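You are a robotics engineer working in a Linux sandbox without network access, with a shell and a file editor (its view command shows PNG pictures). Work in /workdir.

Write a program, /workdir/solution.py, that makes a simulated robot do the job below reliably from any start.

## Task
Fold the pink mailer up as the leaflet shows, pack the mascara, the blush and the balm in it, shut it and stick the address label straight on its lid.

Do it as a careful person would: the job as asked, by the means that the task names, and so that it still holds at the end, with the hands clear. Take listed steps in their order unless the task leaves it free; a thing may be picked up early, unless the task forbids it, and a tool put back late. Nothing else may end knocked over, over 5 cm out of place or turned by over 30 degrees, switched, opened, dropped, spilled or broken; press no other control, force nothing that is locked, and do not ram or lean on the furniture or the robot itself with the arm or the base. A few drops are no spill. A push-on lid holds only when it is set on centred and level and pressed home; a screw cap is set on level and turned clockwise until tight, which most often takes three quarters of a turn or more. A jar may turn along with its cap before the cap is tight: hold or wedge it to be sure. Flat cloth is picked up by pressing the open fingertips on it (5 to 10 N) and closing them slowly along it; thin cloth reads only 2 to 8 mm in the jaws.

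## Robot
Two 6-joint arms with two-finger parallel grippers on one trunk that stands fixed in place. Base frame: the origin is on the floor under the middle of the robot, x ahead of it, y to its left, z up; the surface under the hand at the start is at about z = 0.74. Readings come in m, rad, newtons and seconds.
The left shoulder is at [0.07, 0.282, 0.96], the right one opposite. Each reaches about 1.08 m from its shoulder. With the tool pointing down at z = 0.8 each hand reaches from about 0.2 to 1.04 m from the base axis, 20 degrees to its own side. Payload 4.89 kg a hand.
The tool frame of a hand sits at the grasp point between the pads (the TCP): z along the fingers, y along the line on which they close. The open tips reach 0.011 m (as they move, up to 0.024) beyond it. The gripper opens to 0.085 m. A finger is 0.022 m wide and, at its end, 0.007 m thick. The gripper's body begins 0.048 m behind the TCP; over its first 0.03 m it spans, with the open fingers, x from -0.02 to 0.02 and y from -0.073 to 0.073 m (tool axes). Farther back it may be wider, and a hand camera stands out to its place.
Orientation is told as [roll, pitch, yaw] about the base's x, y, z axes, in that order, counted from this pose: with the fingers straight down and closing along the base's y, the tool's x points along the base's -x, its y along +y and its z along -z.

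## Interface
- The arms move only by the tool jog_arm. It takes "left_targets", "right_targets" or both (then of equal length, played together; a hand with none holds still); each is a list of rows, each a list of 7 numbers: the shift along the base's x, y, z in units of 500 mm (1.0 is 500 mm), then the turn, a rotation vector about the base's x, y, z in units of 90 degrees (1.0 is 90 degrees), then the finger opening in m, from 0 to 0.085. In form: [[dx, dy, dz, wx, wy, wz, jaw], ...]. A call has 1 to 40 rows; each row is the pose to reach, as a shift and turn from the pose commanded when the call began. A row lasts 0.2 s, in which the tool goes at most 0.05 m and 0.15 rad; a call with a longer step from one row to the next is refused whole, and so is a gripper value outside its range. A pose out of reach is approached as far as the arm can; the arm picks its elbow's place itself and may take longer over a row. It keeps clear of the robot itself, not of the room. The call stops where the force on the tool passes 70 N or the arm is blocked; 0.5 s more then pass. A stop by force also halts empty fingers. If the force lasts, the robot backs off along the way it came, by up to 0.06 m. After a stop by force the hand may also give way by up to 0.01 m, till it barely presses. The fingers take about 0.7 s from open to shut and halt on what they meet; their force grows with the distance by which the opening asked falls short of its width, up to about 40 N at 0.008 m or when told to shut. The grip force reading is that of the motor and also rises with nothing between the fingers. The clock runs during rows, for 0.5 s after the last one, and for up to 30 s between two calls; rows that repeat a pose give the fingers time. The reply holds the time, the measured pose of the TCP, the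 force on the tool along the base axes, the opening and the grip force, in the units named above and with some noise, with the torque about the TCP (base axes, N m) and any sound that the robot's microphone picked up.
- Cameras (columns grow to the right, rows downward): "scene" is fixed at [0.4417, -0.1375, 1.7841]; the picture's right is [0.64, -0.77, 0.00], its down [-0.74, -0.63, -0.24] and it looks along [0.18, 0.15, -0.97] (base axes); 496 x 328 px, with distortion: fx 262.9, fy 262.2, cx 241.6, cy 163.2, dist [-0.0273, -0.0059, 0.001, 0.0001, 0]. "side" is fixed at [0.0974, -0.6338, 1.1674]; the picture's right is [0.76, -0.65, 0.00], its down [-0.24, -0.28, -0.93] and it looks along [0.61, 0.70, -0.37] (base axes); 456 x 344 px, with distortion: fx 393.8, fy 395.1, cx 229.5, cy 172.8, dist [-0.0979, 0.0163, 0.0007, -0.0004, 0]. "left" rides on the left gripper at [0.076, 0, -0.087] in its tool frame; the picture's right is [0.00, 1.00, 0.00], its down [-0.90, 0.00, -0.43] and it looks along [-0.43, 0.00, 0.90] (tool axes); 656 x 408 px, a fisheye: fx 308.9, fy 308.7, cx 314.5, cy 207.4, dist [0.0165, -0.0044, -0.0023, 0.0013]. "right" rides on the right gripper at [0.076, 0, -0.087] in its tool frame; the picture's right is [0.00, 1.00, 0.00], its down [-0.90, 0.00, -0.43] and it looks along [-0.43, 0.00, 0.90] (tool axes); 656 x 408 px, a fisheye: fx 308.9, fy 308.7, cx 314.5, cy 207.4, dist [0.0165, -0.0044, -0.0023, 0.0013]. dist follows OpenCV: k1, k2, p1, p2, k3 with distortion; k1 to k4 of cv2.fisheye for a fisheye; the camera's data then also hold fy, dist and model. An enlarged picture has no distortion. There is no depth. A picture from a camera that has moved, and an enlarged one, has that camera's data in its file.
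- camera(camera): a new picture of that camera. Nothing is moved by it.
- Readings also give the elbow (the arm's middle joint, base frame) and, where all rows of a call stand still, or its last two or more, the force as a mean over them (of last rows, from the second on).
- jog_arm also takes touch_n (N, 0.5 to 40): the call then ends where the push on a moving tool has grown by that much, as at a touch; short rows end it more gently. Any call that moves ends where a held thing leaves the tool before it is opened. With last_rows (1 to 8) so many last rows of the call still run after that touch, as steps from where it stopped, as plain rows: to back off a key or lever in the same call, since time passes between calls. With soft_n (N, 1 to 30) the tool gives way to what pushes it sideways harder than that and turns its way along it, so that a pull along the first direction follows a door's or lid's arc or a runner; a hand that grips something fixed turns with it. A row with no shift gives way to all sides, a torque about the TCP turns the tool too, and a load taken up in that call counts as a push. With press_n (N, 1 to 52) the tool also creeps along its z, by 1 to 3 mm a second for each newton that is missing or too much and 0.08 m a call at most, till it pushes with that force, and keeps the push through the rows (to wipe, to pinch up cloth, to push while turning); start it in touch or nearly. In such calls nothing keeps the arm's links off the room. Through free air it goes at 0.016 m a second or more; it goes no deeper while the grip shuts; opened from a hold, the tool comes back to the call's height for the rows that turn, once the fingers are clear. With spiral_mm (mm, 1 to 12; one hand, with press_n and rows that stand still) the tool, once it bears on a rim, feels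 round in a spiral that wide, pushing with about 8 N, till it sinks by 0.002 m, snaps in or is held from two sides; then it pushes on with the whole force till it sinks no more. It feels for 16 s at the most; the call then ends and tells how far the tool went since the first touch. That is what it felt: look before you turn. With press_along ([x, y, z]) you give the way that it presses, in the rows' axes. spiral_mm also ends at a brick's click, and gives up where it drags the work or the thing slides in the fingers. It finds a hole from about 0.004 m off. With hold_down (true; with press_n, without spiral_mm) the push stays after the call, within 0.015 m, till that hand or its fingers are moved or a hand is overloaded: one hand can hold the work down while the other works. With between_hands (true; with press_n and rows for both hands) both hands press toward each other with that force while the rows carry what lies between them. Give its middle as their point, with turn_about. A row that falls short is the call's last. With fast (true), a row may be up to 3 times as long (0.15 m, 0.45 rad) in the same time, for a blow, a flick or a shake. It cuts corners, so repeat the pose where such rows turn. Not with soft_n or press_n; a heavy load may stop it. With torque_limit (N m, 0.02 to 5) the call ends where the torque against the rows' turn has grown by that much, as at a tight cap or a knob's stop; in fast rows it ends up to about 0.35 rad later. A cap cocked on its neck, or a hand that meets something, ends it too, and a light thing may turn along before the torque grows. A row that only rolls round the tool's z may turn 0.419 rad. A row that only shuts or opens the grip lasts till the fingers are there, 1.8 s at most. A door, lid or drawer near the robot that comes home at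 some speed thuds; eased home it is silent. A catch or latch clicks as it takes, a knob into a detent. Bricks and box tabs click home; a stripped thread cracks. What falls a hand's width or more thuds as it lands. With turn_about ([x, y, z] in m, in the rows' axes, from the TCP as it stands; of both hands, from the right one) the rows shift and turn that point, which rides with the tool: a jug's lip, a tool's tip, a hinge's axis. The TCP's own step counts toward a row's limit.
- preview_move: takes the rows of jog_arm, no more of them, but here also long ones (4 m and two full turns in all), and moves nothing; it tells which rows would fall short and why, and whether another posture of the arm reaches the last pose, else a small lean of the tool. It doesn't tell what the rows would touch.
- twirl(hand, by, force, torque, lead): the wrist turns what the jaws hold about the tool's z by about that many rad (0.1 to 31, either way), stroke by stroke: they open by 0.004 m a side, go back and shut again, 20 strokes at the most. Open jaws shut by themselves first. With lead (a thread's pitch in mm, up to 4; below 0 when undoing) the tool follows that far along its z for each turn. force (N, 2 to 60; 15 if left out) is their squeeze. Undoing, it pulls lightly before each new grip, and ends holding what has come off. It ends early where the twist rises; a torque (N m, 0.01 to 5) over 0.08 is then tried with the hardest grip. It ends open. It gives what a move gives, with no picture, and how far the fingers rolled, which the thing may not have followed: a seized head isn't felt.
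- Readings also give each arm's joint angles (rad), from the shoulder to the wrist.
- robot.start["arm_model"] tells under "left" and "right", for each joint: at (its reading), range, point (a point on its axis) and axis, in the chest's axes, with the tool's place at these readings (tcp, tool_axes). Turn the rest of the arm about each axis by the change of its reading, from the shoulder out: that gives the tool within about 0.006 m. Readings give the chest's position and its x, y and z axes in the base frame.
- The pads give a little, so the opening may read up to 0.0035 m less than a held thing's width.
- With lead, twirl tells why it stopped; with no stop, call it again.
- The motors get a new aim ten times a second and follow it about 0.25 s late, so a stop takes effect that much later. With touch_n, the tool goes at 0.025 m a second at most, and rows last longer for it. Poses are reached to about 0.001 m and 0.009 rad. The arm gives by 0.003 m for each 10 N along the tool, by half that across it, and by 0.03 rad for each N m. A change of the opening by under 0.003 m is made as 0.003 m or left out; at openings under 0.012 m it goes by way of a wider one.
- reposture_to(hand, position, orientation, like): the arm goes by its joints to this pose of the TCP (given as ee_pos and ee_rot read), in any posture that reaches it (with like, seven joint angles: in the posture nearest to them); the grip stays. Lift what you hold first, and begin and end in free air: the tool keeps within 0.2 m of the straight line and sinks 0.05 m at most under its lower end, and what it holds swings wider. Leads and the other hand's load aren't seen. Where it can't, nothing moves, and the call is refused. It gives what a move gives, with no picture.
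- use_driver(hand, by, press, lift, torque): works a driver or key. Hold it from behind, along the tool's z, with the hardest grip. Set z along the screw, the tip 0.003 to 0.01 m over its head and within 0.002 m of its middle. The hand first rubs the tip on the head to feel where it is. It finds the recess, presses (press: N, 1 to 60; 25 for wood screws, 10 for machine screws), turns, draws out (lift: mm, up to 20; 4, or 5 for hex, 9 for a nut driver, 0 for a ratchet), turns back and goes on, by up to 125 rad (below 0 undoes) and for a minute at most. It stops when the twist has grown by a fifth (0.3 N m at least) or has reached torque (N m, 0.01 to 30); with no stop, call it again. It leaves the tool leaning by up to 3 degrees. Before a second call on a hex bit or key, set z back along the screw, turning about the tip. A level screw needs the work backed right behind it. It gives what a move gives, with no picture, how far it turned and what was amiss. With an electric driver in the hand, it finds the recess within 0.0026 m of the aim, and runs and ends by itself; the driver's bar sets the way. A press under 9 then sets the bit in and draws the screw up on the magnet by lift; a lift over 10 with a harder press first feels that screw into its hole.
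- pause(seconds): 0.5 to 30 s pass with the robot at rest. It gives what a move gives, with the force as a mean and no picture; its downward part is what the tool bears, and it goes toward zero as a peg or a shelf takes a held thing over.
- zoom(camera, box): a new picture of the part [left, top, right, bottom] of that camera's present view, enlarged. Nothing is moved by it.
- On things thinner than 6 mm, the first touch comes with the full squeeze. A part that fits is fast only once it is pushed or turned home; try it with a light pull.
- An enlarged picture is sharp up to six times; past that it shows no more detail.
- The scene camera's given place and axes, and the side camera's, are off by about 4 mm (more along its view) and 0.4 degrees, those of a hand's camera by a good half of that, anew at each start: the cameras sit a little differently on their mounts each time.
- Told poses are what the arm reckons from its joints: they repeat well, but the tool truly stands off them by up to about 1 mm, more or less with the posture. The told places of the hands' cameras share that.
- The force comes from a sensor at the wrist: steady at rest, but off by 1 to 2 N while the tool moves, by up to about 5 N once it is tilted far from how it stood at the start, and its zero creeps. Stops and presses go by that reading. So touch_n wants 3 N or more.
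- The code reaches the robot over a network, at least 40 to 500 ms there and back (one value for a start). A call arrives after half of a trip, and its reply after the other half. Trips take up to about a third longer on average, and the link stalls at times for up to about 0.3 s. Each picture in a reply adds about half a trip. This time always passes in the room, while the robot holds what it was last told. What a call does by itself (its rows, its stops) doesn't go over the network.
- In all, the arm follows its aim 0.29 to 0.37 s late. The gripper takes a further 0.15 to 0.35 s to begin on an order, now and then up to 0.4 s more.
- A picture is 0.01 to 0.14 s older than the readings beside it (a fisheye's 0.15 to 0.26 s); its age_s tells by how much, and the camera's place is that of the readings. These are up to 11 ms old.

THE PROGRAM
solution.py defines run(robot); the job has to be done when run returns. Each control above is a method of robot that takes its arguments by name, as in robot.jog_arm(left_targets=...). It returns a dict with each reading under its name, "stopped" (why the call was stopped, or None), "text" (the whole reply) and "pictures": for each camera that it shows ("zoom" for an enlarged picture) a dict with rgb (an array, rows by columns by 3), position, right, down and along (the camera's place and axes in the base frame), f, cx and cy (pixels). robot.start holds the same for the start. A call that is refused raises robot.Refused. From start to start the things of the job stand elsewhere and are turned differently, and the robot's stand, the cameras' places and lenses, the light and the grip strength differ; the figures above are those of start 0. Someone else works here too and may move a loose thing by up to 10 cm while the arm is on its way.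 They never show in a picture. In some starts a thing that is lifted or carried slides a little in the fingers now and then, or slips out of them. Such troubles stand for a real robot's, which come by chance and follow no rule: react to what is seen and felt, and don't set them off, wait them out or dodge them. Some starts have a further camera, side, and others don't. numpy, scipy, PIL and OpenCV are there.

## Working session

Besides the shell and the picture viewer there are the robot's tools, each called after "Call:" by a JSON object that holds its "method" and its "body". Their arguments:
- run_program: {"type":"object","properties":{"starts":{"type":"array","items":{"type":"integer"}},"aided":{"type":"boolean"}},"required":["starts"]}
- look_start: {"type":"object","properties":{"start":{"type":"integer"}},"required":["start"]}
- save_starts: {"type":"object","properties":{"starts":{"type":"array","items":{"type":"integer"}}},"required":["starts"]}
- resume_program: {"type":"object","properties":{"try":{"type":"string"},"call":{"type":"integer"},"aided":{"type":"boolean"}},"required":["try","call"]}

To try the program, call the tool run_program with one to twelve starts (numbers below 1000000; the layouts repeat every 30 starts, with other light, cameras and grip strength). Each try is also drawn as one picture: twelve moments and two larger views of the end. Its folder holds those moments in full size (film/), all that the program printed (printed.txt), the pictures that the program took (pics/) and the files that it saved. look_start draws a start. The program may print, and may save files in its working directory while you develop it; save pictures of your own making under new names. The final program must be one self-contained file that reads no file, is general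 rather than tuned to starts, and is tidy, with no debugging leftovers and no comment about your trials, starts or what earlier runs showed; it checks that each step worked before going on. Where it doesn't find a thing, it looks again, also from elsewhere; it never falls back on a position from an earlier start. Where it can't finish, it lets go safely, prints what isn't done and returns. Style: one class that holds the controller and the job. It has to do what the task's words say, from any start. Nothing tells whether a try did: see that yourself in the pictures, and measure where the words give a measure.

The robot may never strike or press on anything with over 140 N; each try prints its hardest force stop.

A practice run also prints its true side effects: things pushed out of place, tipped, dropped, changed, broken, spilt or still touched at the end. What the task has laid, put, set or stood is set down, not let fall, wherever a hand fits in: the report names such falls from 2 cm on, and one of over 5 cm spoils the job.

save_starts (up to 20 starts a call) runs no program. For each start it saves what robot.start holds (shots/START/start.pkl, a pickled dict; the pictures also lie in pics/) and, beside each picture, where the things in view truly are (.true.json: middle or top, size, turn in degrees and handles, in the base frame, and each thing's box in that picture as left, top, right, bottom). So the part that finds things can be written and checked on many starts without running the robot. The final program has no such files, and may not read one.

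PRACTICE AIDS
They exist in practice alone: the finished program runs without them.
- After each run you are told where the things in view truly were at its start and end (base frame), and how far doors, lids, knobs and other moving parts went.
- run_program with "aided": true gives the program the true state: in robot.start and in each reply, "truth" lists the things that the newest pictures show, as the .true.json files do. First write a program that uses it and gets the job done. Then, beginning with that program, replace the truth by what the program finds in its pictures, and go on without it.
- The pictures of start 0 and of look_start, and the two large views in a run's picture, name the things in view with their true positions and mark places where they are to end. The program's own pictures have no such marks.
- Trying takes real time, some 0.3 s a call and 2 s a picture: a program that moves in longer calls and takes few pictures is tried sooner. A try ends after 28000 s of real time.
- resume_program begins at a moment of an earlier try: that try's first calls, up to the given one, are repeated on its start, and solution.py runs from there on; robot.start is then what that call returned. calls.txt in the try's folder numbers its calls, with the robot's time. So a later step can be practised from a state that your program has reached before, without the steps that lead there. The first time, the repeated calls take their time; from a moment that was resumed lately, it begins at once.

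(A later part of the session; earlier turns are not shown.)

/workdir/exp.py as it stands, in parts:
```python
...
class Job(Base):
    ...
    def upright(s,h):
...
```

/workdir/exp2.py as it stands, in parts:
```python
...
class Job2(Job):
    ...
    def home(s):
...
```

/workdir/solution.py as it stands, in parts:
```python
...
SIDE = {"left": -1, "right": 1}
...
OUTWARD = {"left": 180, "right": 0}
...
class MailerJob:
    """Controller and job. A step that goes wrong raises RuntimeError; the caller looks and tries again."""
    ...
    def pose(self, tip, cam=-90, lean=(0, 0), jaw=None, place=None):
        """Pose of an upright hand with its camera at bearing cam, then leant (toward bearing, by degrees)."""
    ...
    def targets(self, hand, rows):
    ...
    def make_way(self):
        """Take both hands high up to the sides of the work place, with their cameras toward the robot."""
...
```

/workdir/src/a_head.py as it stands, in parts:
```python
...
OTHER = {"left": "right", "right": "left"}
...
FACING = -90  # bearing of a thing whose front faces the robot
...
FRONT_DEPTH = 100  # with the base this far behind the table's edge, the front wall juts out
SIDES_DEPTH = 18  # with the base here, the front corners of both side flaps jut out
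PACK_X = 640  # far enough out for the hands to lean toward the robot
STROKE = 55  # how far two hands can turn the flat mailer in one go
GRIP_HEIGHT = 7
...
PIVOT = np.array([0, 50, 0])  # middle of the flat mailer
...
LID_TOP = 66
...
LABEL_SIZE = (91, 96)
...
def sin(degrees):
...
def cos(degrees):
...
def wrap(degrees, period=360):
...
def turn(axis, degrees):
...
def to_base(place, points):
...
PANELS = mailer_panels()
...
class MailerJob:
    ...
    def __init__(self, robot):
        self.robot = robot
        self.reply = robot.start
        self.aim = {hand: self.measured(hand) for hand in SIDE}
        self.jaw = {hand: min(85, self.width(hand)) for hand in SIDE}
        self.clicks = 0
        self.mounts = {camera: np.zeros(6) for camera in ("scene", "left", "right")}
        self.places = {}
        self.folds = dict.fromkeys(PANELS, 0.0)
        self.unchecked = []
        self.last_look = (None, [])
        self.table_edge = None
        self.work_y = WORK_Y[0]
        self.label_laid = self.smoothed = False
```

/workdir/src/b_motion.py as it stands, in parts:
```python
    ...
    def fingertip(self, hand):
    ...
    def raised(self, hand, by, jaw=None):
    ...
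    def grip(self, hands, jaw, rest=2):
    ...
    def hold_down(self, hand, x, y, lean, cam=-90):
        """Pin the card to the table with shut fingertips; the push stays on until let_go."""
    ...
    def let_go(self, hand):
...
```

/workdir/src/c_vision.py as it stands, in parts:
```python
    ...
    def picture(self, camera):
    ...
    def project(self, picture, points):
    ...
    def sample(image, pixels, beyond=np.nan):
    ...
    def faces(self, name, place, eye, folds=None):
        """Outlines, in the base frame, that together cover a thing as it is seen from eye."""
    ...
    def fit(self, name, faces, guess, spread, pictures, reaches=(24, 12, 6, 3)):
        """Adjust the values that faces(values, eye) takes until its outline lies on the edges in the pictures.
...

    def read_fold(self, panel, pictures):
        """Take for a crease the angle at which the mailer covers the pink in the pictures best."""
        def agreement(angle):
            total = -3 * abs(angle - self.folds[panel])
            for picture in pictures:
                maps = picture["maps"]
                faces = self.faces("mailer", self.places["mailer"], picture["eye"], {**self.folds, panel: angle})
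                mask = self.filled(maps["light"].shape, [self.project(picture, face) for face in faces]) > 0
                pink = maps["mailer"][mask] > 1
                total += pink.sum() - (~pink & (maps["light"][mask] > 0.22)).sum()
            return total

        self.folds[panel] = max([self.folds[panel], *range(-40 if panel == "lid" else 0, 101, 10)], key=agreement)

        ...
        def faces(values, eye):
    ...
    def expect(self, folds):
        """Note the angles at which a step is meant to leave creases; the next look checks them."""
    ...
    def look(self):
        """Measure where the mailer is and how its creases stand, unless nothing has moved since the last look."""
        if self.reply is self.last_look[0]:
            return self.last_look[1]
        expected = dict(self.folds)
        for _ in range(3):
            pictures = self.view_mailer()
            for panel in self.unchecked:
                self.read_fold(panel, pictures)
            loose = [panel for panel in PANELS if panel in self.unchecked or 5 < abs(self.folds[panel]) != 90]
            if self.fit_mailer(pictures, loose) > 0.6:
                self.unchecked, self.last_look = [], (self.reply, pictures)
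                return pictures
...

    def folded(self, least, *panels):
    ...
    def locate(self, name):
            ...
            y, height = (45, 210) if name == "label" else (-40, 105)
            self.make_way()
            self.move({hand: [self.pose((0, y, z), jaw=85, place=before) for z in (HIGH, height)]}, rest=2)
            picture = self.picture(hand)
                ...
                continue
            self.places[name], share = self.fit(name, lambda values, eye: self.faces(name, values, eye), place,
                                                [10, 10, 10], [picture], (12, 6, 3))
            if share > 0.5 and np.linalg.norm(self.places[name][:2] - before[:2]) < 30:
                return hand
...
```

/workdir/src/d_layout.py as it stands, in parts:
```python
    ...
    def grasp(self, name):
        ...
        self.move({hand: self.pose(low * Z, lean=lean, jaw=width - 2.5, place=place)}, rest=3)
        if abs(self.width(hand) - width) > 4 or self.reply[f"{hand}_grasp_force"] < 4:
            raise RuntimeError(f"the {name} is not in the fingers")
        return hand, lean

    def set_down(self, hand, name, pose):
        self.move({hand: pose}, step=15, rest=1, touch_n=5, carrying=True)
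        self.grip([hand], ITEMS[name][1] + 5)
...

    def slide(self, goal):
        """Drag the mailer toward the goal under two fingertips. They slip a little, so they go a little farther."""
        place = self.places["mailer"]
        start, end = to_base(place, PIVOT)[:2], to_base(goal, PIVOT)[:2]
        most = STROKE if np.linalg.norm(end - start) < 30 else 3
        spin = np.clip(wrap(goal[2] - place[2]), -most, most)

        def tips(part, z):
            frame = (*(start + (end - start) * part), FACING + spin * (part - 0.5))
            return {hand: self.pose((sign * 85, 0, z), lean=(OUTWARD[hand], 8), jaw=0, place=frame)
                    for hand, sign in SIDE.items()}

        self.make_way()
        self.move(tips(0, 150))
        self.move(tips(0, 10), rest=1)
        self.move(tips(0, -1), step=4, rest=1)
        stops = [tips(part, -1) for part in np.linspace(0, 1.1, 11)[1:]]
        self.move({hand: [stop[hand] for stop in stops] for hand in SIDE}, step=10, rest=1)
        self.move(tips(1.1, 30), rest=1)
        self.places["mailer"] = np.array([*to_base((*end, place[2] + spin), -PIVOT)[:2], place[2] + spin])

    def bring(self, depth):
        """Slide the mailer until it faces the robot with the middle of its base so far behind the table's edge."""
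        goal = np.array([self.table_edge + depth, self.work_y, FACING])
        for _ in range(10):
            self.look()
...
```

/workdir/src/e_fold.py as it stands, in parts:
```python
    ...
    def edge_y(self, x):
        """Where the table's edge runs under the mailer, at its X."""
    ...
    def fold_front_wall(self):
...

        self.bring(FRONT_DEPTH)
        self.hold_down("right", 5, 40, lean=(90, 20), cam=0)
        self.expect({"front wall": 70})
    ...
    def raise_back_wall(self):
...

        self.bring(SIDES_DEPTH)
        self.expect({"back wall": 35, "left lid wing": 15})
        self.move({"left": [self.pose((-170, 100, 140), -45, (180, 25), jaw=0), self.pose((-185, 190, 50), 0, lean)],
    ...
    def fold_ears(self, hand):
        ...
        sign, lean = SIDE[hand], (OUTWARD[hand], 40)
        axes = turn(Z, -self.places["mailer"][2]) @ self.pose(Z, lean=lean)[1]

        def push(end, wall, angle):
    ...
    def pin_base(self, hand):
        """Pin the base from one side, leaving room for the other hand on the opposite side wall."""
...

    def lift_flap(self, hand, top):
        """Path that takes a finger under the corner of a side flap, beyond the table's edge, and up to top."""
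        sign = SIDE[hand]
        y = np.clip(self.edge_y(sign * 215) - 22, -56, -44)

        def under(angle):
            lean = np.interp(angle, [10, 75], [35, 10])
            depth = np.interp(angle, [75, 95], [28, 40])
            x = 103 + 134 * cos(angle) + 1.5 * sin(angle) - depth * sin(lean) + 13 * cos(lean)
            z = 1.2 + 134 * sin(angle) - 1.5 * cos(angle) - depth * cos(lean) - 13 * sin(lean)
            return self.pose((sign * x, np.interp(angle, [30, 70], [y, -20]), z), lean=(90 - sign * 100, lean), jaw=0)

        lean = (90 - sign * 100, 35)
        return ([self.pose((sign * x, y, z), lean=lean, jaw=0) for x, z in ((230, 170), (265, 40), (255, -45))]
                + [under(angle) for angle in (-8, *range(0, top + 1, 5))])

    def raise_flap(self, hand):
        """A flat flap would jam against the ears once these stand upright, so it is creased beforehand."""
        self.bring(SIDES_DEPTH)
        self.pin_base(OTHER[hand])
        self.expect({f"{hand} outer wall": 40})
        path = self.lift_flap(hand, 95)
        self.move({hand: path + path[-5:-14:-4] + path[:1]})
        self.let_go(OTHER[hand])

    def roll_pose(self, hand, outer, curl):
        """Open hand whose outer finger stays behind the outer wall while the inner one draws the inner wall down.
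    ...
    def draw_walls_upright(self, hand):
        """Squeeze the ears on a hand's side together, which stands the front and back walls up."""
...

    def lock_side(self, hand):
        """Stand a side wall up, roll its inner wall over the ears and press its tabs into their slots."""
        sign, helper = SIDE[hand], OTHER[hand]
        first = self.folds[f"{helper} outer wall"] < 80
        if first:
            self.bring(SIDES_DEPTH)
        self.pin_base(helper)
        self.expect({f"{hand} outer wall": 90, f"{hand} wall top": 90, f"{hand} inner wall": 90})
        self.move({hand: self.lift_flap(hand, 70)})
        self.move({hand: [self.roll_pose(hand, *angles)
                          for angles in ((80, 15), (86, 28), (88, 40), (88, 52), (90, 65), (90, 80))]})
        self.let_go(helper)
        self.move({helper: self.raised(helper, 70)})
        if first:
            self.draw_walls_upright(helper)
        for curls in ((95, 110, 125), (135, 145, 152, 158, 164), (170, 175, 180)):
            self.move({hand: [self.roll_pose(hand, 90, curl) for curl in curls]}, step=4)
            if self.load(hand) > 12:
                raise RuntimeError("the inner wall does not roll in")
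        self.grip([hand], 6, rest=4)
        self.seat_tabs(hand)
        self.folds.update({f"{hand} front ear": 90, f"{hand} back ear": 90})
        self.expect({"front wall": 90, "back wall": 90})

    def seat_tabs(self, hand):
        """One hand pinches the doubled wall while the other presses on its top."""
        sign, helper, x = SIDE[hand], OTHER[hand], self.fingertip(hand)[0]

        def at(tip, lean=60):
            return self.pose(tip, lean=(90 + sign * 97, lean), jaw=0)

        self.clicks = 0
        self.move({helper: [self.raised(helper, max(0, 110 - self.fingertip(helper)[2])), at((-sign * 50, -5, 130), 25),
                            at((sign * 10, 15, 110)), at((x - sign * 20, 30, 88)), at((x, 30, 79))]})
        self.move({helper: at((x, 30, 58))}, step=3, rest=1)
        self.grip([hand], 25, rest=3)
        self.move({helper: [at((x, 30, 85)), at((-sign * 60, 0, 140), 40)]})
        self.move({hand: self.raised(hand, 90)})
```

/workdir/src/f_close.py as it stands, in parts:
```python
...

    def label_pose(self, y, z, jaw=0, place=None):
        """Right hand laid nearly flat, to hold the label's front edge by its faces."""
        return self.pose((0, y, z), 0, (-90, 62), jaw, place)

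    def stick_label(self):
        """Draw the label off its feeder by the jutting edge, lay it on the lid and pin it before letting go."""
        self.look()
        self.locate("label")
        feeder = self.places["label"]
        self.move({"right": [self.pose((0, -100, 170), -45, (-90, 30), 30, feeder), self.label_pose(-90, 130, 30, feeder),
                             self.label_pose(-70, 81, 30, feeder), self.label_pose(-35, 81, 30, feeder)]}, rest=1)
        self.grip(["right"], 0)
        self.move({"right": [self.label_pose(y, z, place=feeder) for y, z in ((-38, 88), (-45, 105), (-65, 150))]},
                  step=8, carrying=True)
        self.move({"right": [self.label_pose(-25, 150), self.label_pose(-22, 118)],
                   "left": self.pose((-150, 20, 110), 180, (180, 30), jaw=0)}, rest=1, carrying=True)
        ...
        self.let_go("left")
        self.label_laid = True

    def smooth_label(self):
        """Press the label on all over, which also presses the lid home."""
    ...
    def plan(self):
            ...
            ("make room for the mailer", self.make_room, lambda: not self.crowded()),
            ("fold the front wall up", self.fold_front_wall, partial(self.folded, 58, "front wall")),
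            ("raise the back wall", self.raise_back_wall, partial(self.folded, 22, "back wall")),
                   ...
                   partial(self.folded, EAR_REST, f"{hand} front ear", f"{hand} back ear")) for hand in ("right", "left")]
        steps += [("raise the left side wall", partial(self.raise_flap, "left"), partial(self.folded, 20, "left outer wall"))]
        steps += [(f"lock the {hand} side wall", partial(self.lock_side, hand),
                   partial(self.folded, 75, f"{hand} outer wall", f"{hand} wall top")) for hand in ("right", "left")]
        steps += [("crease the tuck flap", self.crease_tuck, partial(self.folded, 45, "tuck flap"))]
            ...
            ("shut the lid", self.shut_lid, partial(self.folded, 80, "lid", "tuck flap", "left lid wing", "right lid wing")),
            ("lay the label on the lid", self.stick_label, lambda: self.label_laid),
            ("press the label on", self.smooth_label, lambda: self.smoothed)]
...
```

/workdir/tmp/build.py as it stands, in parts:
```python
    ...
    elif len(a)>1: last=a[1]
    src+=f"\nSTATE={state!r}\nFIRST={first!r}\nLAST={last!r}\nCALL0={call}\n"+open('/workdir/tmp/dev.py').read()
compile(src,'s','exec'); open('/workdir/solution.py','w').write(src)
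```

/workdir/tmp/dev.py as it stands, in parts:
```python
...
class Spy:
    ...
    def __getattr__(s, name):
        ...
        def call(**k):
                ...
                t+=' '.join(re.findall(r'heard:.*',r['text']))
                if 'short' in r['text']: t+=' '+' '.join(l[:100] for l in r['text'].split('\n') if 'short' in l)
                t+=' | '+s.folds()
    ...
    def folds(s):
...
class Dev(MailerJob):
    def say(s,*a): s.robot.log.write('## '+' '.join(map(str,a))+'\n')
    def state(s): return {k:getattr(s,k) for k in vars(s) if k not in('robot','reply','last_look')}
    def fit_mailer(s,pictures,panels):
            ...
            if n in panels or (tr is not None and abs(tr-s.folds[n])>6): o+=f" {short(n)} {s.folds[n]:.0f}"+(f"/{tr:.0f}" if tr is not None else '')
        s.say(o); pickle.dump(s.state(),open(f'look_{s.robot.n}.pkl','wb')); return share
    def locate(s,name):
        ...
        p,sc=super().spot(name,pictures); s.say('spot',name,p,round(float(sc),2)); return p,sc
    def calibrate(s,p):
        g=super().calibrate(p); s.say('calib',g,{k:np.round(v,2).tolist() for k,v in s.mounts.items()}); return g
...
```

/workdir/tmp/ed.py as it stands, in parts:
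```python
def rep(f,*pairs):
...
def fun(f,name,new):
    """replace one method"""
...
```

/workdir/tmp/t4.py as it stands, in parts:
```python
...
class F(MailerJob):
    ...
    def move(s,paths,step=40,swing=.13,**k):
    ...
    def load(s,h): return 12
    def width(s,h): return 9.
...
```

```bash
cd /workdir; cat > tmp/lg.sh <<'E'
#!/bin/bash
# lg.sh run_start from to [width]
awk -v a=$2 -v b=$3 '/^[0-9]/{n=$1} n>=a&&n<=b' runs/$1/log.txt | grep -v '## spot' | sed -e 's/jog_arm t=[0-9]* //' -e 's/<[a-z_]*:[0-9]*//' -e 's/ the readings are.*|/ |/' | cut -c1-${4:-190}
E
chmod +x tmp/lg.sh; n=$(grep 'STEP lock the right' runs/055_start0/log.txt | awk '{print $NF}'); tmp/lg.sh 055_start0 $n $((n+45)) 170 | sed -e 's/ M4[0-9,-]*//' -e 's/ LLwing=[0-9]*//' -e 's/[LR][FB]ear=[0-9]* //g' | grep -v make_way
```

```text
126 hold_down:254 L[-30,-5,10] F[0,0,-1] w0.0 g25 | Fwall=60 Bwall=56 LOwall=40 RBear=69
127 hold_down:255 L[-30,-5,6] F[-2,-6,26] w0.0 g30 | Fwall=60 Bwall=56 LOwall=40 RBear=69
128 lock_side:866 L[-31,-4,7] F[-1,-1,25] w0.0 g30 R[157,-20,97] F[1,0,0] w0.0 g31 | Fwall=60 Bwall=56 LOwall=40 RBear=69
129 lock_side:867 L[-31,-4,7] F[-1,-2,26] w0.0 g30 R[92,-15,80] F[1,1,4] w64.8 g1 | Fwall=60 Bwall=56 LOwall=40 RBear=11
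130 let_go:260 L[-31,-5,42] F[0,0,-2] w0.0 g26 R[91,-15,79] F[1,0,3] w64.8 g0 | Fwall=60 Bwall=56 LOwall=40 RO
131 lock_side:870 L[-31,-5,112] F[-1,0,-1] w0.0 g26 | Fwall=60 Bwall=56 LOwall=40 ROwall=101 RWtop=27 RIwall=3
132 draw_walls_upright:854 L[-114,0,75] F[-1,0,0] w80.8 g0 R[92,-15,79] F[1,0,3] w64.4 g0 | Fwall=60 Bwall=56 LOwall=40 
133 draw_walls_upright:855 L[-101,1,47] F[-1,-1,12] w27.2 g0 | Fwall=60 Bwall=56 LOwall=33 RWtop=37 RIwall=36
134 lock_side:874 L[-101,1,48] F[0,0,5] w26.5 g0 R[79,-22,40] F[0,-1,2] w50.8 g0 STOP stopped in row 13 (right hand): the held thing left the tool; the commanded pose is 
135 lock_side:874 L[-101,2,49] F[0,0,6] w28.0 g0 R[79,-22,35] F[0,0,2] w50.8 g0 | Fwall=60 Bwall=56 LOwall=32 RWtop=86 RIwall=40
136 lock_side:874 L[-101,1,49] F[0,0,5] w28.0 g0 R[90,-28,13] F[-4,-1,6] w26.0 g5 | Fwall=60 Bwall=56 LOwall=32 RWtop=97 RIwall=64
137 lock_side:874 L[-101,1,49] F[0,0,5] w27.6 g0 R[98,-28,14] F[-3,-1,4] w10.8 g7 | Fwall=60 Bwall=56 LOwall=30 RWtop=70 RIwall=10
138 grip:249 L[-101,1,49] F[0,0,5] w27.6 g0 R[99,-28,14] F[-2,0,4] w9.2 g13 | Fwall=60 Bwall=56 LOwall=30 RWtop=72 RIwall=108
139 seat_tabs:890 L[99,30,84] F[-1,1,-2] w0.0 g31 R[99,-28,14] F[-2,-1,5] w9.2 g13 | Fwall=88 Bwall=84 LOwall=30 RWtop=72 RIwall=1
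140 seat_tabs:892 L[97,31,66] F[-7,0,7] w0.0 g30 R[100,-28,13] F[2,0,4] w9.7 g14 | tilt1 Fwall=88 Bwall=84 LOwall=30 RWtop=77 RIwa
141 grip:249 R[100,-28,12] F[0,0,0] w24.8 g0 | Fwall=84 Bwall=84 LOwall=30 RWtop=79 RIwall=100
142 seat_tabs:894 L[-60,0,145] F[0,1,-2] w0.0 g31 | Fwall=84 Bwall=84 LOwall=30 RWtop=79 RIwall=100
143 seat_tabs:895 R[100,-28,103] F[0,0,0] w24.8 g0 | Fwall=84 Bwall=84 LOwall=30 RWtop=79 RIwall=100
144 rise:268 L[-60,1,271] F[-1,0,-2] w0.0 g31 R[100,-28,265] F[0,0,0] w24.8 g0 | Fwall=84 Bwall=84 LOwall=30 RWtop=79 RIwall=100
145 view_mailer:482 L[-115,50,290] F[1,0,0] w85.3 g0 R[115,51,289] F[0,0,0] w84.8 g0 | Fwall=84 Bwall=84 LOwall=30 RWtop=79 RIwall
## look share 0.90 at [471.2, 35.5, -92.4] err 0.2,0.5,-0.4 Fwall 83/84 Bwall 83/84 LFear 73/74 LBear 71/74 LLwing 13/13 LOwall 31/30 ROwall 87/90 RWtop 100/79 RIwall 88/
## STEP lock the left side wall call 147
149 hold_down:254 R[30,-5,9] F[-1,0,0] w0.0 g32 | Fwall=84 Bwall=84 LOwall=30 RWtop=79 RIwall=100
150 hold_down:255 R[30,-5,6] F[1,-5,25] w0.0 g30 | Fwall=84 Bwall=84 LOwall=30 RWtop=79 RIwall=100
151 lock_side:866 L[-157,-20,96] F[0,0,-1] w0.0 g33 R[30,-5,6] F[1,-4,24] w0.0 g30 | Fwall=84 Bwall=84 LOwall=67 LWtop=3 LIwall=3 
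152 lock_side:867 L[-92,-14,79] F[-1,0,2] w65.2 g0 R[30,-5,6] F[1,-4,24] w0.0 g31 | Fwall=84 Bwall=84 LWtop=62 LIwall=13 RWtop=79 RIwall=10
153 let_go:260 R[30,-5,41] F[0,0,0] w0.0 g32 | Fwall=84 Bwall=84 LWtop=64 LIwall=12 RWtop=79 RIwall=100
154 lock_side:870 R[30,-6,112] F[0,0,-1] w0.0 g32 | Fwall=84 Bwall=84 LWtop=66 LIwall=11 RWtop=79 RIwall=100
155 lock_side:874 L[-79,-22,36] F[1,1,3] w52.8 g1 | Fwall=84 Bwall=84 LIwall=42 RWtop=79 RIwall=100
156 lock_side:874 L[-92,-27,12] F[0,-1,2] w25.2 g2 STOP stopped in row 9 (left hand): the held thing left the tool; the commanded pose is now the measured one |
157 lock_side:874 L[-92,-28,12] F[1,0,0] w25.2 g1 | Fwall=84 Bwall=84 LIwall=73 RWtop=79 RIwall=100
158 lock_side:874 L[-100,-28,12] F[1,0,0] w11.2 g5 | Fwall=84 Bwall=84 LWtop=70 LIwall=108 RWtop=79 RIwall=100
159 grip:249 L[-100,-28,12] F[0,0,0] w9.2 g12 | Fwall=84 Bwall=84 LWtop=70 LIwall=110 RWtop=79 RIwall=100
160 seat_tabs:890 R[-99,29,79] F[0,-1,0] w0.0 g32 | Fwall=84 Bwall=84 lid=-2 LWtop=70 LIwall=110 RWtop=79 RIwall=100
161 seat_tabs:892 L[-100,-28,12] F[-3,1,-1] w9.7 g13 R[-97,30,65] F[7,-2,17] w0.0 g30heard: click, click | Fwall=84 Bwall=84 lid=-5 LWtop=81 LIwall=
162 grip:249 L[-101,-27,13] F[1,0,0] w24.8 g0 | Fwall=86 Bwall=86 LWtop=80 LIwall=99 RWtop=79 RIwall=100
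163 seat_tabs:894 R[61,-1,140] F[-1,0,-1] w0.0 g32 | Fwall=86 Bwall=86 LWtop=80 LIwall=99 RWtop=79 RIwall=100
164 seat_tabs:895 L[-99,-28,103] F[0,0,0] w24.8 g0 | Fwall=86 Bwall=86 LWtop=80 LIwall=99 RWtop=79 RIwall=100
165 rise:268 L[-100,-29,266] F[0,0,0] w24.8 g0 R[61,-1,272] F[-1,0,0] w0.0 g33 | Fwall=86 Bwall=86 LWtop=80 LIwall=99 RWtop=79 RIwall=100
166 view_mailer:482 L[-114,45,290] F[0,0,0] w85.3 g0 R[115,55,290] F[0,0,0] w85.3 g0 | Fwall=86 Bwall=86 LWtop=80 LIwall=99 RWtop=79 RIwall=100
## look share 0.94 at [476.3, 40.6, -87.1] err 0.3,0.6,-0.1 Fwall 86/86 Bwall 86/86 LLwing 13/13 LOwall 89/90 LWtop 99/80 LIwall 88/99 ROwall 88/90 RWtop 100/79 RIwall 87
## STEP crease the tuck flap call 168
```

```bash
cd /workdir; grep '##' runs/055_start3/log.txt | grep -v spot | cut -c4-130 | head -14; n=$(grep 'STEP fold the right ears' runs/055_start3/log.txt | head -1| awk '{print $NF}'); tmp/lg.sh 055_start3 $n $((n+9)) 260; echo; grep '##' runs/055_start8/log.txt | grep -v spot | cut -c4-150 | sed -n 2,24p;  n=$(grep 'STEP lock the right' runs/055_start8/log.txt | head -1| awk '{print $NF}'); tmp/lg.sh 055_start8 $((n+4)) $((n+12)) 250 | sed -e 's/ M[45][0-9,-]*//' -e 's/ LLwing=[0-9]*//'
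```

```text
STEP find everything call 0
calib True {'scene': [0.0, 0.0, 0.0, 0.0, 0.0, 0.0], 'left': [2.37, -2.03, 3.87, 0.09, 0.23, 0.31], 'right': [1.95, 1.56, 1.13,
locate label [ 808.  -311.9 -108.2] err 1.0,1.1,-0.2
edge 401.9486132043196 work_y 20
look share 0.98 at [634.3, 8.5, 115.3] err 0.3,-0.5,-0.7
STEP fold the front wall up call 21
look share 0.98 at [596.2, 45.0, 118.5] err 0.2,-0.0,-0.5
look share 0.10 at [580.4, 75.8, 168.4] err 1.4,7.8,13.4
look share 0.93 at [579.4, 68.3, 154.8] err 0.4,0.3,-0.2
look share 0.12 at [510.9, 56.2, 211.1] err -51.1,-17.8,28.1
look share 0.97 at [562.1, 74.0, -177.6] err 0.1,-0.0,-0.6
look share 0.10 at [500.8, 32.8, -120.3] err -40.2,-35.2,27.7
look share 0.97 at [541.9, 67.8, -147.8] err 0.9,-0.2,0.2
look share 0.11 at [506.6, 46.3, -97.4] err -12.4,2.3,13.6
169 make_way:274 L[-243,78,303] F[0,0,0] w85.1 g0 R[238,82,303] F[1,0,-1] w85.1 g0 | M420,18,-90 Fwall=69 Bwall=66 LLwing=17
170 hold_down:254 L[-30,15,10] F[1,0,2] w0.0 g34 | M420,18,-90 Fwall=69 Bwall=66 LLwing=17
171 hold_down:255 L[-30,16,3] F[0,-6,25] w0.0 g34 | M420,18,-90 Fwall=69 Bwall=66 LLwing=17
172 fold_ears:793 L[-30,16,3] F[0,-5,26] w0.0 g34 R[190,0,110] F[2,-1,1] w0.0 g32 | M420,18,-90 Fwall=69 Bwall=66 LLwing=17
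173 fold_ears:799 L[-30,16,3] F[0,-5,25] w0.0 g34 R[176,-99,54] F[1,-1,1] w0.0 g31 right hand out of reach, approached as far as the arm can: row 4 (row 4: the arm would meet the robo | M420,18,-90 Fwall=69 Bwall=66 LLwing=17
174 back_off:283 L[-30,16,3] F[0,-5,25] w0.0 g34 R[220,-99,108] F[1,-1,0] w0.0 g31 | M420,18,-90 Fwall=69 Bwall=66 LLwing=17
175 back_off:283 L[-55,15,60] F[2,0,1] w0.0 g34 | M420,20,-90 Fwall=69 Bwall=65 LLwing=17
176 rise:268 L[-55,15,268] F[2,0,1] w0.0 g35 R[221,-99,272] F[1,-1,1] w0.0 g31 | M420,20,-90 Fwall=69 Bwall=65 LLwing=17
177 view_mailer:482 L[-114,49,291] F[0,0,0] w85.1 g0 R[115,51,290] F[1,0,0] w84.7 g0 | M420,20,-90 Fwall=69 Bwall=65 LLwing=17
## look share 0.94 at [420.7, 20.5, -90.5] err 0.7,0.5,-0.5 Fwall 68/69 Bwall 66/65 LLwing 16/17 RFear -0/-1
## STEP fold the right ears in call 179

calib True {'scene': [0.0, 0.0, 0.0, 0.0, 0.0, 0.0], 'left': [-1.17, 1.03, 1.51, -0.33, 0.04, 0.04], 'right': [2.17, 2.82, -1.36, -0.05, -0.26, 0.1
locate label [ 744.7 -374.3  -86. ] err 1.7,1.7,-0.0
edge 499.4501115502239 work_y 20
STEP make room for the mailer call 13
locate balm [ 664.8 -389.2  -90. ] err 0.8,0.8,34.0
locate mascara [ 762.9  312.7 -156.7] err 1.9,0.7,-0.7
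look share 0.94 at [785.5, 0.4, 153.7] err 0.5,1.4,-0.3
STEP fold the front wall up call 37
look share 0.94 at [672.2, 66.6, 156.1] err -0.8,1.6,0.1
look share 0.11 at [603.4, 58.9, 207.2] err -56.6,-12.1,30.2
look share 0.96 at [659.7, 72.0, 177.3] err -0.3,1.0,0.3
look share 0.11 at [593.9, 38.8, 232.6] err -45.1,-29.2,28.6
look share 0.95 at [639.3, 68.8, -155.6] err 0.3,0.8,0.4
look share 0.10 at [606.7, 51.2, -108.0] err -13.3,0.2,15.0
look share 0.97 at [619.5, 51.7, -123.4] err -0.5,0.7,-0.4
look share 0.97 at [601.7, 28.4, -99.0] err -0.3,1.4,0.0
look share 0.97 at [600.1, 22.8, -92.7] err 0.1,0.8,0.3
look share 0.97 at [600.4, 21.3, -91.2] err 0.4,1.3,-0.2
look share 0.99 at [602.1, 21.6, -91.4] err 0.1,1.6,-0.4 Fwall 68/69
STEP raise the back wall call 139
look share 0.99 at [520.3, 19.2, -89.5] err 0.3,1.2,-0.5 Fwall 67/68
look share 0.97 at [519.2, 18.6, -89.6] err 0.2,0.6,0.4 Fwall 67/68 Bwall 34/34 LLwing 17/17
STEP fold the back wall up call 165
218 back_off:283 R[94,50,97] F[0,0,-1] w0.0 g31 | Fwall=60 Bwall=59 LFear=73 LBear=66 LOwall=39 RFear=71 RBear=53
219 back_off:283 L[-95,52,99] F[0,0,0] w0.0 g0 | Fwall=60 Bwall=59 LFear=73 LBear=66 LOwall=39 RFear=71 RBear=53
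220 rise:268 L[-95,52,266] F[0,1,0] w0.0 g0 R[95,49,266] F[0,1,-1] w0.0 g31 | Fwall=60 Bwall=59 LFear=73 LBear=66 LOwall=39 RFear=71 RBear=53
221 view_mailer:482 L[-115,52,290] F[0,1,-1] w84.7 g0 R[115,47,290] F[0,0,0] w84.7 g0 | Fwall=60 Bwall=59 LFear=73 LBear=66 LOwall=39 RFear=71 RBear=53
## look share 0.92 at [521.3, 19.2, -88.9] err 0.3,1.2,0.1 Fwall 58/60 Bwall 59/59 LFear 76/73 LBear 68/66 LLwing 15/16 LOwall 40/39 RFear 72/71 RBear 66/53
## STEP lock the right side wall call 223
224 make_way:274 L[-241,5,303] F[0,0,0] w84.7 g0 R[239,-5,303] F[0,0,0] w84.7 g0 | Fwall=60 Bwall=59 LFear=73 LBear=66 LOwall=39 RFear=71 RBear=53
225 slide:688 L[-85,51,150] F[0,0,0] w0.0 g31 R[85,49,150] F[1,1,0] w0.0 g31 | Fwall=60 Bwall=59 LFear=73 LBear=66 LOwall=39 RFear=71 RBear=53
226 slide:689 L[-85,51,26] F[-1,0,1] w9.9 g0 R[85,49,25] F[0,1,0] w0.0 g32 STOP stopped in row 5 (left hand): the force on the tool passed its limit at 70 N (the readings are from after the  | Fwall=60 Bwall=60 LFear=73 LBear=55
```

```bash
cd /workdir; grep -m1 'out of reach' runs/055_start3/log.txt | cut -c1-400; grep -A3 'slide:69[0-9]' runs/055_start3/log.txt | grep slide | sed -n 4,12p | cut -c1-150; cat > tmp/pv.py <<'E'

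def run(robot):
    j=MailerJob(robot); j.places['mailer']=np.array([420,20,-90.]); j.work_y=20; j.make_way()
    def pv(tag,h,*path):
        r=robot.preview_move(**{h+'_targets':j.targets(h,[(p,A,0) for p,A,_ in path])}); t=r['text'].replace('\n',' ')
        print(tag,t[:230])
    for h,s in SIDE.items():
        for x in (420,445,470):
            pl=(x,20,-90)
            pv(f'ear {h} {x}',h,*[j.pose(t,lean=(OUTWARD[h],40),place=pl) for t in((s*185,-60,70),(s*170,-120,45),(s*125,-106,21))])
    for pl in((580,-310,-70),(619,-312,-71),(571,-328,-109),(647,-380,-55)):
        for le in (62,50):
            pv(f'label {pl} {le}','right',j.pose((0,45,210),place=pl),j.pose((0,-100,170),-45,(-90,30),place=pl),*[j.pose((0,y,z),0,(-90,le),place=pl) for y,z in((-90,130),(-70,81),(-35,81),(-65,150))])
E
cat src/*.py tmp/pv.py > solution.py
```

```text
173 jog_arm t=373 fold_ears:799 L[-30,16,3] F[0,-5,25] w0.0 g34 R[176,-99,54] F[1,-1,1] w0.0 g31 right hand out of reach, approached as far as the arm can: row 4 (row 4: the arm would meet the robo | M420,18,-90 Fwall=69 Bwall=66 LLwing=17
35 jog_arm t=64 slide:690<bring:704 L[48,-20,3] F[1,1,9] w0.0 g34 R[-48,121,3] F[-1,2,9] w0.0 g30 | M596,45,119
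36 jog_arm t=67 slide:692<bring:704 L[83,55,3] F[-1,-4,9] w0.0 g34 R[-86,45,3] F[-1,6,10] w0.0 g30 | M579,68,155
37 jog_arm t=68 slide:693<bring:704 L[85,58,30] F[0,1,0] w0.0 g35 R[-86,45,30] F[-1,1,-1] w0.0 g31 | M579,68,155
52 jog_arm t=96 slide:690<bring:704 L[-3,-35,3] F[2,1,11] w0.0 g35 R[4,135,3] F[1,2,10] w0.0 g34 | M579,68,155
53 jog_arm t=101 slide:692<bring:704 L[76,10,3] F[-2,-3,7] w0.0 g35 R[-67,101,3] F[3,5,9] w0.0 g33 | M562,74,-177
54 jog_arm t=102 slide:693<bring:704 L[77,10,30] F[0,1,0] w0.0 g34 R[-67,101,30] F[0,1,-1] w0.0 g34 | M562,74,-177
69 jog_arm t=130 slide:690<bring:704 L[-43,-23,3] F[3,-1,10] w0.0 g35 R[42,124,3] F[2,2,10] w0.0 g33 | M562,74,-177
70 jog_arm t=136 slide:692<bring:704 L[54,-20,3] F[-4,-1,8] w0.0 g34 R[-29,127,3] F[4,3,8] w0.0 g33 | M541,68,-148
71 jog_arm t=137 slide:693<bring:704 L[57,-19,30] F[0,1,0] w0.0 g35 R[-29,127,30] F[-1,1,0] w0.0 g33 | M541,68,-148
```

Call:
{"method": "resume_program", "body": {"try": "055_start3", "call": 1}}

```text
start 3: the program ran to its end; ended at 9 s after 15 calls; force stops 0; side effects: none; picture: runs/056_start3/film.png
truly, at the start (base frame, m): pink mailer middle [0.634, 0.009, 0.741], turned 116.0 degrees; mascara middle [0.621, 0.385, 0.749], turned 121.0 degrees; pink mailer inside top [0.63, 0.007, 0.743], turned 116.0 degrees; blush middle [0.484, 0.336, 0.748], turned -98.0 degrees; balm middle [0.516, -0.283, 0.748], turned -41.0 degrees; address label middle [0.807, -0.313, 0.815], turned -108.0 degrees; pink mailer left back ear middle [0.606, -0.146, 0.741], turned to 0.0 degrees (shut 90.0, open 0.0); pink mailer left inner wall middle [0.722, -0.176, 0.741], turned to 0.0 degrees (shut 90.0, open 0.0); pink mailer left wall top middle [0.707, -0.145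, 0.741], turned to 0.0 degrees (shut 90.0, open 0.0); pink mailer left lid wing middle [0.516, -0.175, 0.741], turned to 0.0 degrees (shut 90.0, open 0.0); pink mailer left outer wall middle [0.692, -0.113, 0.741], turned to 0.0 degrees (shut 90.0, open 0.0); pink mailer back wall middle [0.549, -0.032, 0.741], turned to -0.0 degrees (shut 90.0, open 0.0); label feeder middle [0.841, -0.323, 0.777], turned -108.0 degrees; pink mailer left front ear middle [0.771, -0.067, 0.741], turned to -0.0 degrees (shut 90.0, open 0.0); pink mailer lid middle [0.467, -0.071, 0.741], turned to -0.0 degrees (shut 90.0, open 0.0); pink mailer right inner wall middle [0.545, 0.193, 0.741], turned to 0.0 degrees (shut 90.0, open 0.0)
truly, at the end (base frame, m): pink mailer middle [0.634, 0.009, 0.741], turned 116.0 degrees; mascara middle [0.621, 0.385, 0.749], turned 121.0 degrees; pink mailer inside top [0.63, 0.007, 0.743], turned 116.0 degrees; blush middle [0.484, 0.336, 0.748], turned -98.0 degrees; balm middle [0.516, -0.283, 0.748], turned -41.0 degrees; address label middle [0.807, -0.313, 0.815], turned -108.0 degrees; pink mailer left lid wing middle [0.516, -0.175, 0.741], turned to 0.0 degrees (shut 90.0, open 0.0); pink mailer right inner wall middle [0.545, 0.193, 0.741], turned to 0.0 degrees (shut 90.0, open 0.0); pink mailer right wall top middle [0.56, 0.162, 0.741], turned to 0.0 degrees (shut 90.0, open 0.0); pink mailer left back ear middle [0.606, -0.146, 0.741], turned to 0.0 degrees (shut 90.0, open 0.0); pink mailer right outer wall middle [0.575, 0.13, 0.741], turned to 0.0 degrees (shut 90.0, open 0.0); pink mailer lid middle [0.467, -0.071, 0.741], turned to -0.0 degrees (shut 90.0, open 0.0); pink mailer tuck flap middle [0.388, -0.109, 0.741], turned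 to -0.0 degrees (shut 90.0, open 0.0); pink mailer right back ear middle [0.496, 0.084, 0.741], turned to 0.0 degrees (shut 90.0, open 0.0); pink mailer right front ear middle [0.661, 0.163, 0.741], turned to -0.0 degrees (shut 90.0, open 0.0); pink mailer back wall middle [0.549, -0.032, 0.741], turned to -0.0 degrees (shut 90.0, open 0.0)
truly, parts that move: pink mailer left back ear turns from 90 (shut) to 0 (open) degrees: 0 at the start, 0 to 0 on the way, 0 at the end; pink mailer left inner wall turns from 90 (shut) to 0 (open) degrees: 0 at the start, 0 to 0 on the way, 0 at the end; pink mailer left wall top turns from 90 (shut) to 0 (open) degrees: 0 at the start, 0 to 0 on the way, 0 at the end; pink mailer left lid wing turns from 90 (shut) to 0 (open) degrees: 0 at the start, 0 to 0 on the way, 0 at the end; pink mailer left outer wall turns from 90 (shut) to 0 (open) degrees: 0 at the start, 0 to 0 on the way, 0 at the end; pink mailer back wall turns from 90 (shut) to 0 (open) degrees: -0 at the start, -0 to -0 on the way, -0 at the end; pink mailer left front ear turns from 90 (shut) to 0 (open) degrees: -0 at the start, -0 to -0 on the way, -0 at the end; pink mailer lid turns from 90 (shut) to 0 (open) degrees: -0 at the start, -0 to -0 on the way, -0 at the end
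ear left 420 left hand would fall short: row 2, 3 (row 2: the arm would meet the robot's body; short by 0.028 m and 0.0 rad; no clear posture reaches the last pose from here; it does with the tool turned by [-0.192, 0.14, -0.122] rad about the
ear left 445 left hand would fall short: row 2 (row 2: the arm would meet the robot's body; short by 0.004 m and 0.0 rad; another posture of the arm reaches the last pose)
ear left 470 every row is in reach
ear right 420 right hand would fall short: row 2, 3 (row 2: the arm would meet the robot's body; short by 0.021 m and 0.0 rad; another posture of the arm reaches the last pose)
ear right 445 every row is in reach
ear right 470 every row is in reach
label (580, -310, -70) 62 right hand would fall short: row 3, 4, 5, 6 (row 3: the arm would meet the robot's body; short by 0.029 m and 0.576 rad; no clear posture reaches the last pose from here; it does with the tool turned by [0.087, -0.244, 0.0] rad ab
label (580, -310, -70) 50 right hand would fall short: row 3, 4 (row 3: the arm would meet the robot's body; short by 0.016 m and 0.297 rad; another posture of the arm reaches the last pose)
label (619, -312, -71) 62 every row is in reach
label (619, -312, -71) 50 every row is in reach
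label (571, -328, -109) 62 every row is in reach
label (571, -328, -109) 50 every row is in reach
label (647, -380, -55) 62 every row is in reach
label (647, -380, -55) 50 every row is in reach
```

```bash
cd /workdir; python3 - <<'E'
import sys; sys.path.insert(0,'tmp')
from ed import *
fun('d','slide','''
    def slide(self, goal):
        """Drag the mailer toward the goal under two fingertips. They slip a little, so they go a little farther."""
        flat = self.folds["back wall"] < 15
        pivot, radius, lean = (PIVOT, 125, 8) if flat else (12 * Y, 170, 15)
        place = self.places["mailer"]
        start, end = to_base(place, pivot)[:2], to_base(goal, pivot)[:2]
        most = STROKE if flat and np.linalg.norm(end - start) < 30 else 5
        spin = np.clip(wrap(goal[2] - place[2]) * 1.15, -most, most)

        def tips(part, z):
            frame = (*(start + (end - start) * part), FACING + spin * (part - 0.55))
            return {hand: self.pose((sign * radius, 0, z), lean=(OUTWARD[hand], lean), jaw=0, place=frame)
                    for hand, sign in SIDE.items()}

        self.make_way()
        self.move(tips(0, 150))
        self.move(tips(0, 10), rest=1)
        self.move(tips(0, -1), step=4, rest=1)
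        stops = [tips(part, -1) for part in np.linspace(0, 1.1, 11)[1:]]
        self.move({hand: [stop[hand] for stop in stops] for hand in SIDE}, step=15, rest=1)
        self.move(tips(1.1, 30), rest=1)
        bearing = place[2] + spin / 1.15
        self.places["mailer"] = np.array([*to_base((*end, bearing), -pivot)[:2], bearing])
''')
fun('d','bring','''
    def bring(self, x):
        """Slide the mailer until it faces the robot with the middle of its base at x."""
        goal = np.array([x, self.work_y, FACING])
        for _ in range(10):
            self.look()
            miss = self.places["mailer"] - goal
            if abs(miss[0]) < 3.5 and abs(miss[1]) < 12 and abs(wrap(miss[2])) < 2:
                return
            self.slide(goal)
        raise RuntimeError("the mailer does not slide into place")
''')
rep('d','''        if abs(self.width(hand) - width) > 4 or self.reply[f"{hand}_grasp_force"] < 4:
            raise RuntimeError(f"the {name} is not in the fingers")
''','''        if abs(self.width(hand) - width) > 4 or self.reply[f"{hand}_grasp_force"] < 4:
            raise RuntimeError(f"the {name} is not in the fingers")
        held, share = self.measure(name, place, [self.picture(hand)])
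        if share < 0.4 or np.linalg.norm(held[:2] - place[:2]) > 6:
            raise RuntimeError(f"the {name} is not held by its middle")
''')
rep('c','''            self.places[name], share = self.fit(name, lambda values, eye: self.faces(name, values, eye), place,
                                                [10, 10, 10], [picture], (12, 6, 3))
''','''            self.places[name], share = self.measure(name, place, [picture])
''','''    def read_fold(self''','''    def measure(self, name, place, pictures):
        return self.fit(name, partial(self.faces, name), place, [10, 10, 10], pictures, (14, 7, 3))

    def read_fold(self''',
"loose = [panel for panel in PANELS if panel in self.unchecked or 5 < abs(self.folds[panel]) != 90]",
"loose = [panel for panel, angle in self.folds.items() if angle not in (0, 90)]")
rep('e','''        self.bring(FRONT_DEPTH)
''','''        self.bring(self.table_edge + FRONT_DEPTH)
        self.make_way()
''','''        self.bring(SIDES_DEPTH)
        self.expect({"back wall": 35''','''        self.bring(self.table_edge + SIDES_DEPTH)
        self.make_way()
        self.expect({"back wall": 35''',
'''        axes = turn(Z, -self.places["mailer"][2]) @ self.pose(Z, lean=lean)[1]
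''','''        axes = self.pose(Z, lean=lean, place=(0, 0, 0))[1]
''','''        self.make_way()
        self.hold_down(OTHER[hand], -sign * 30, 15''','''        if self.places["mailer"][0] < EARS_X - 12:
            self.bring(EARS_X)
        self.make_way()
        self.hold_down(OTHER[hand], -sign * 30, 15''')
fun('e','lift_flap','''
    def lift_flap(self, hand, top):
        """Path that takes a finger under a side flap and up to top; a flat flap is met beyond the table's edge."""
        sign = SIDE[hand]
        y = np.clip(self.edge_y(sign * 215) - 22, -56, -44)

        def under(angle):
            lean = np.interp(angle, [10, 75], [35, 10])
            depth = np.interp(angle, [75, 95], [28, 40])
            x = 103 + 134 * cos(angle) + 1.5 * sin(angle) - depth * sin(lean) + 13 * cos(lean)
            z = 1.2 + 134 * sin(angle) - 1.5 * cos(angle) - depth * cos(lean) - 13 * sin(lean)
            return self.pose((sign * x, np.interp(angle, [30, 70], [y, -20]), z), lean=(90 - sign * 100, lean), jaw=0)

        above, beside, below = (self.pose((sign * x, y, z), lean=(90 - sign * 100, 35), jaw=0)
                                for x, z in ((230, 170), (265, 40), (255, -45)))
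        start = [below, under(-8), under(0), under(8)] if self.lies_flat(hand) else []
        return [above, beside, *start, *map(under, range(15, top + 1, 5))]

    def lies_flat(self, hand):
        return self.folds[f"{hand} outer wall"] < 18
''')
fun('e','raise_flap','''
    def raise_flap(self, hand):
        """Crease a side flap upward, so that it will not jam against the ears once these stand upright."""
        path = self.lift_flap(hand, 95)
        self.pin_base(OTHER[hand])
        self.expect({f"{hand} outer wall": 40})
        self.move({hand: path + path[-5:-14:-4] + path[:1]})
        self.let_go(OTHER[hand])
''')
fun('e','lock_side','''
    def lock_side(self, hand):
        """Stand a side wall up, roll its inner wall over the ears and press its tabs into their slots."""
        helper = OTHER[hand]
        first = self.folds[f"{helper} outer wall"] < 80
        jutting = all(abs(self.edge_y(sign * 215) + SIDES_DEPTH) < 12 for sign in SIDE.values())
        if first and any(map(self.lies_flat, SIDE)) and not jutting:
            self.unchecked += ["left outer wall", "right outer wall"]
            self.bring(self.table_edge + SIDES_DEPTH)
        if self.lies_flat(helper):
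            self.raise_flap(helper)
            if not self.folded(20, f"{helper} outer wall"):
                raise RuntimeError("the other flap did not stay up")
        path = self.lift_flap(hand, 70)
        self.pin_base(helper)
        self.expect({f"{hand} outer wall": 90, f"{hand} wall top": 90, f"{hand} inner wall": 90})
        self.move({hand: path + [self.roll_pose(hand, *angles)
                                 for angles in ((80, 15), (86, 28), (88, 40), (88, 52), (90, 65), (90, 80))]})
        self.let_go(helper)
        self.move({helper: self.raised(helper, 70)})
        if first:
            self.draw_walls_upright(helper)
        self.clicks = 0
        for curls in ((95, 110, 125), (135, 145, 152, 158, 164), (170, 175, 180)):
            self.move({hand: [self.roll_pose(hand, 90, curl) for curl in curls]}, step=4)
            if self.load(hand) > 12:
                raise RuntimeError("the inner wall does not roll in")
        self.grip([hand], 6, rest=4)
        self.seat_tabs(hand)
        self.folds.update({f"{hand} front ear": 90, f"{hand} back ear": 90})
        self.expect({"front wall": 85, "back wall": 85})
''')
fun('e','seat_tabs','''
    def seat_tabs(self, hand):
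        """The other hand starts the tabs of the pinched wall into their slots; then this one presses them home."""
        sign, helper = SIDE[hand], OTHER[hand]
        x = self.fingertip(hand)[0]

        def at(tip, lean=60):
            return self.pose(tip, lean=(90 + sign * 97, lean), jaw=0)

        self.move({helper: [self.raised(helper, max(0, 110 - self.fingertip(helper)[2])), at((-sign * 50, -5, 130), 25),
                            at((sign * 10, 15, 110)), at((x - sign * 20, 30, 88)), at((x + sign * 2, 30, 79))]}, rest=1)
        self.move({helper: at((x + sign * 3.5, 30, 59))}, step=3, rest=1)
        self.grip([hand], 25, rest=3)
        x = self.fingertip(hand)[0] - sign
        self.move({helper: [at((x, 30, 85)), at((-sign * 60, 0, 140), 40), at((-sign * 150, -20, 180), 20)]})
        self.move({hand: [self.raised(hand, 70), self.pose((x, -10, 85), jaw=0)]}, rest=3)
        for y in (-10, -32, 5):
            self.move({hand: [self.pose((x, y, z), jaw=0) for z in (80, 73)]})
            self.move({hand: self.pose((x, y, 50), jaw=0)}, step=4, touch_n=30)
            self.move({hand: self.pose((x, y, 85), jaw=0)})
            if self.clicks >= 2:
                break
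''')
rep('f','''        steps += [("raise the left side wall", partial(self.raise_flap, "left"), partial(self.folded, 20, "left outer wall"))]
''','',
'partial(self.folded, 75, f"{hand} outer wall", f"{hand} wall top")','partial(self.folded, 80, f"{hand} outer wall", f"{hand} inner wall")',
'''partial(self.folded, 58, "front wall")''','''partial(self.folded, 58, "front wall")''')
fun('f','label_pose','''
    def label_pose(self, y, z, jaw=0, place=None):
        """Right hand laid nearly flat, to hold the label's front edge by its faces."""
        return self.pose((0, y, z), self.twist, (self.twist - 90, 62), jaw, place)

    def approach_label(self):
        """Come at the label's edge squarely or, where the arm would meet the robot, somewhat from one side."""
        feeder = self.places["label"]
        for self.twist in (0, -15, -30, 15):
            path = [self.pose((0, -100, 170), -45, (-90, 30), 30, feeder),
                    *(self.label_pose(y, z, 30, feeder) for y, z in ((-85, 125), (-70, 81), (-35, 81)))]
            if "fall short" not in self.robot.preview_move(right_targets=self.targets("right", path))["text"]:
                return self.move({"right": path}, rest=1)
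        raise RuntimeError("the label is out of reach")
''')
rep('f','''        self.move({"right": [self.pose((0, -100, 170), -45, (-90, 30), 30, feeder), self.label_pose(-90, 130, 30, feeder),
                             self.label_pose(-70, 81, 30, feeder), self.label_pose(-35, 81, 30, feeder)]}, rest=1)
''','''        self.approach_label()
''','''        self.label_laid = True
''','','lambda: self.label_laid','self.labelled','''    def smooth_label(self):''','''    def labelled(self):
        """Whether the label is seen on the lid."""
        pictures = self.look()
        x, y = np.meshgrid(np.arange(-85, 86, 2), np.arange(-50, 51, 2))
        lid = to_base(self.places["mailer"], np.stack([x, y, np.full(x.shape, LID_TOP)], -1))
        white = [self.sample(picture["maps"]["stuck label"], self.project(picture, lid)) > 1 for picture in pictures]
        return 4 * np.all(white, axis=0).sum() > 0.5 * np.prod(LABEL_SIZE)

    def smooth_label(self):''')
rep('a',"        self.label_laid = self.smoothed = False\n","        self.twist = 0\n        self.smoothed = False\n",
"PACK_X = 640","EARS_X = 475  # nearer than this, an arm that reaches for a front ear meets the robot\nPACK_X = 640","STROKE = 55","STROKE = 60")
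d=open('tmp/dev.py').read()
d=d.replace("    def calibrate(s,p):","    def measure(s,name,place,pictures):\n        p,sh=super().measure(name,place,pictures); s.say('measure',name,np.round(p-place,1),round(sh,2)); return p,sh\n    def calibrate(s,p):")
d=d.replace("t+=' '+' '.join(l[:100] for l","t+=' '+' '.join(l[:150] for l")
d=d.replace("s.say(o); pickle.dump(s.state(),open(f'look_{s.robot.n}.pkl','wb')); return share","s.say(o); return share")
open('tmp/dev.py','w').write(d)
E
python3 tmp/build.py dev
```

```text
(no output)
```

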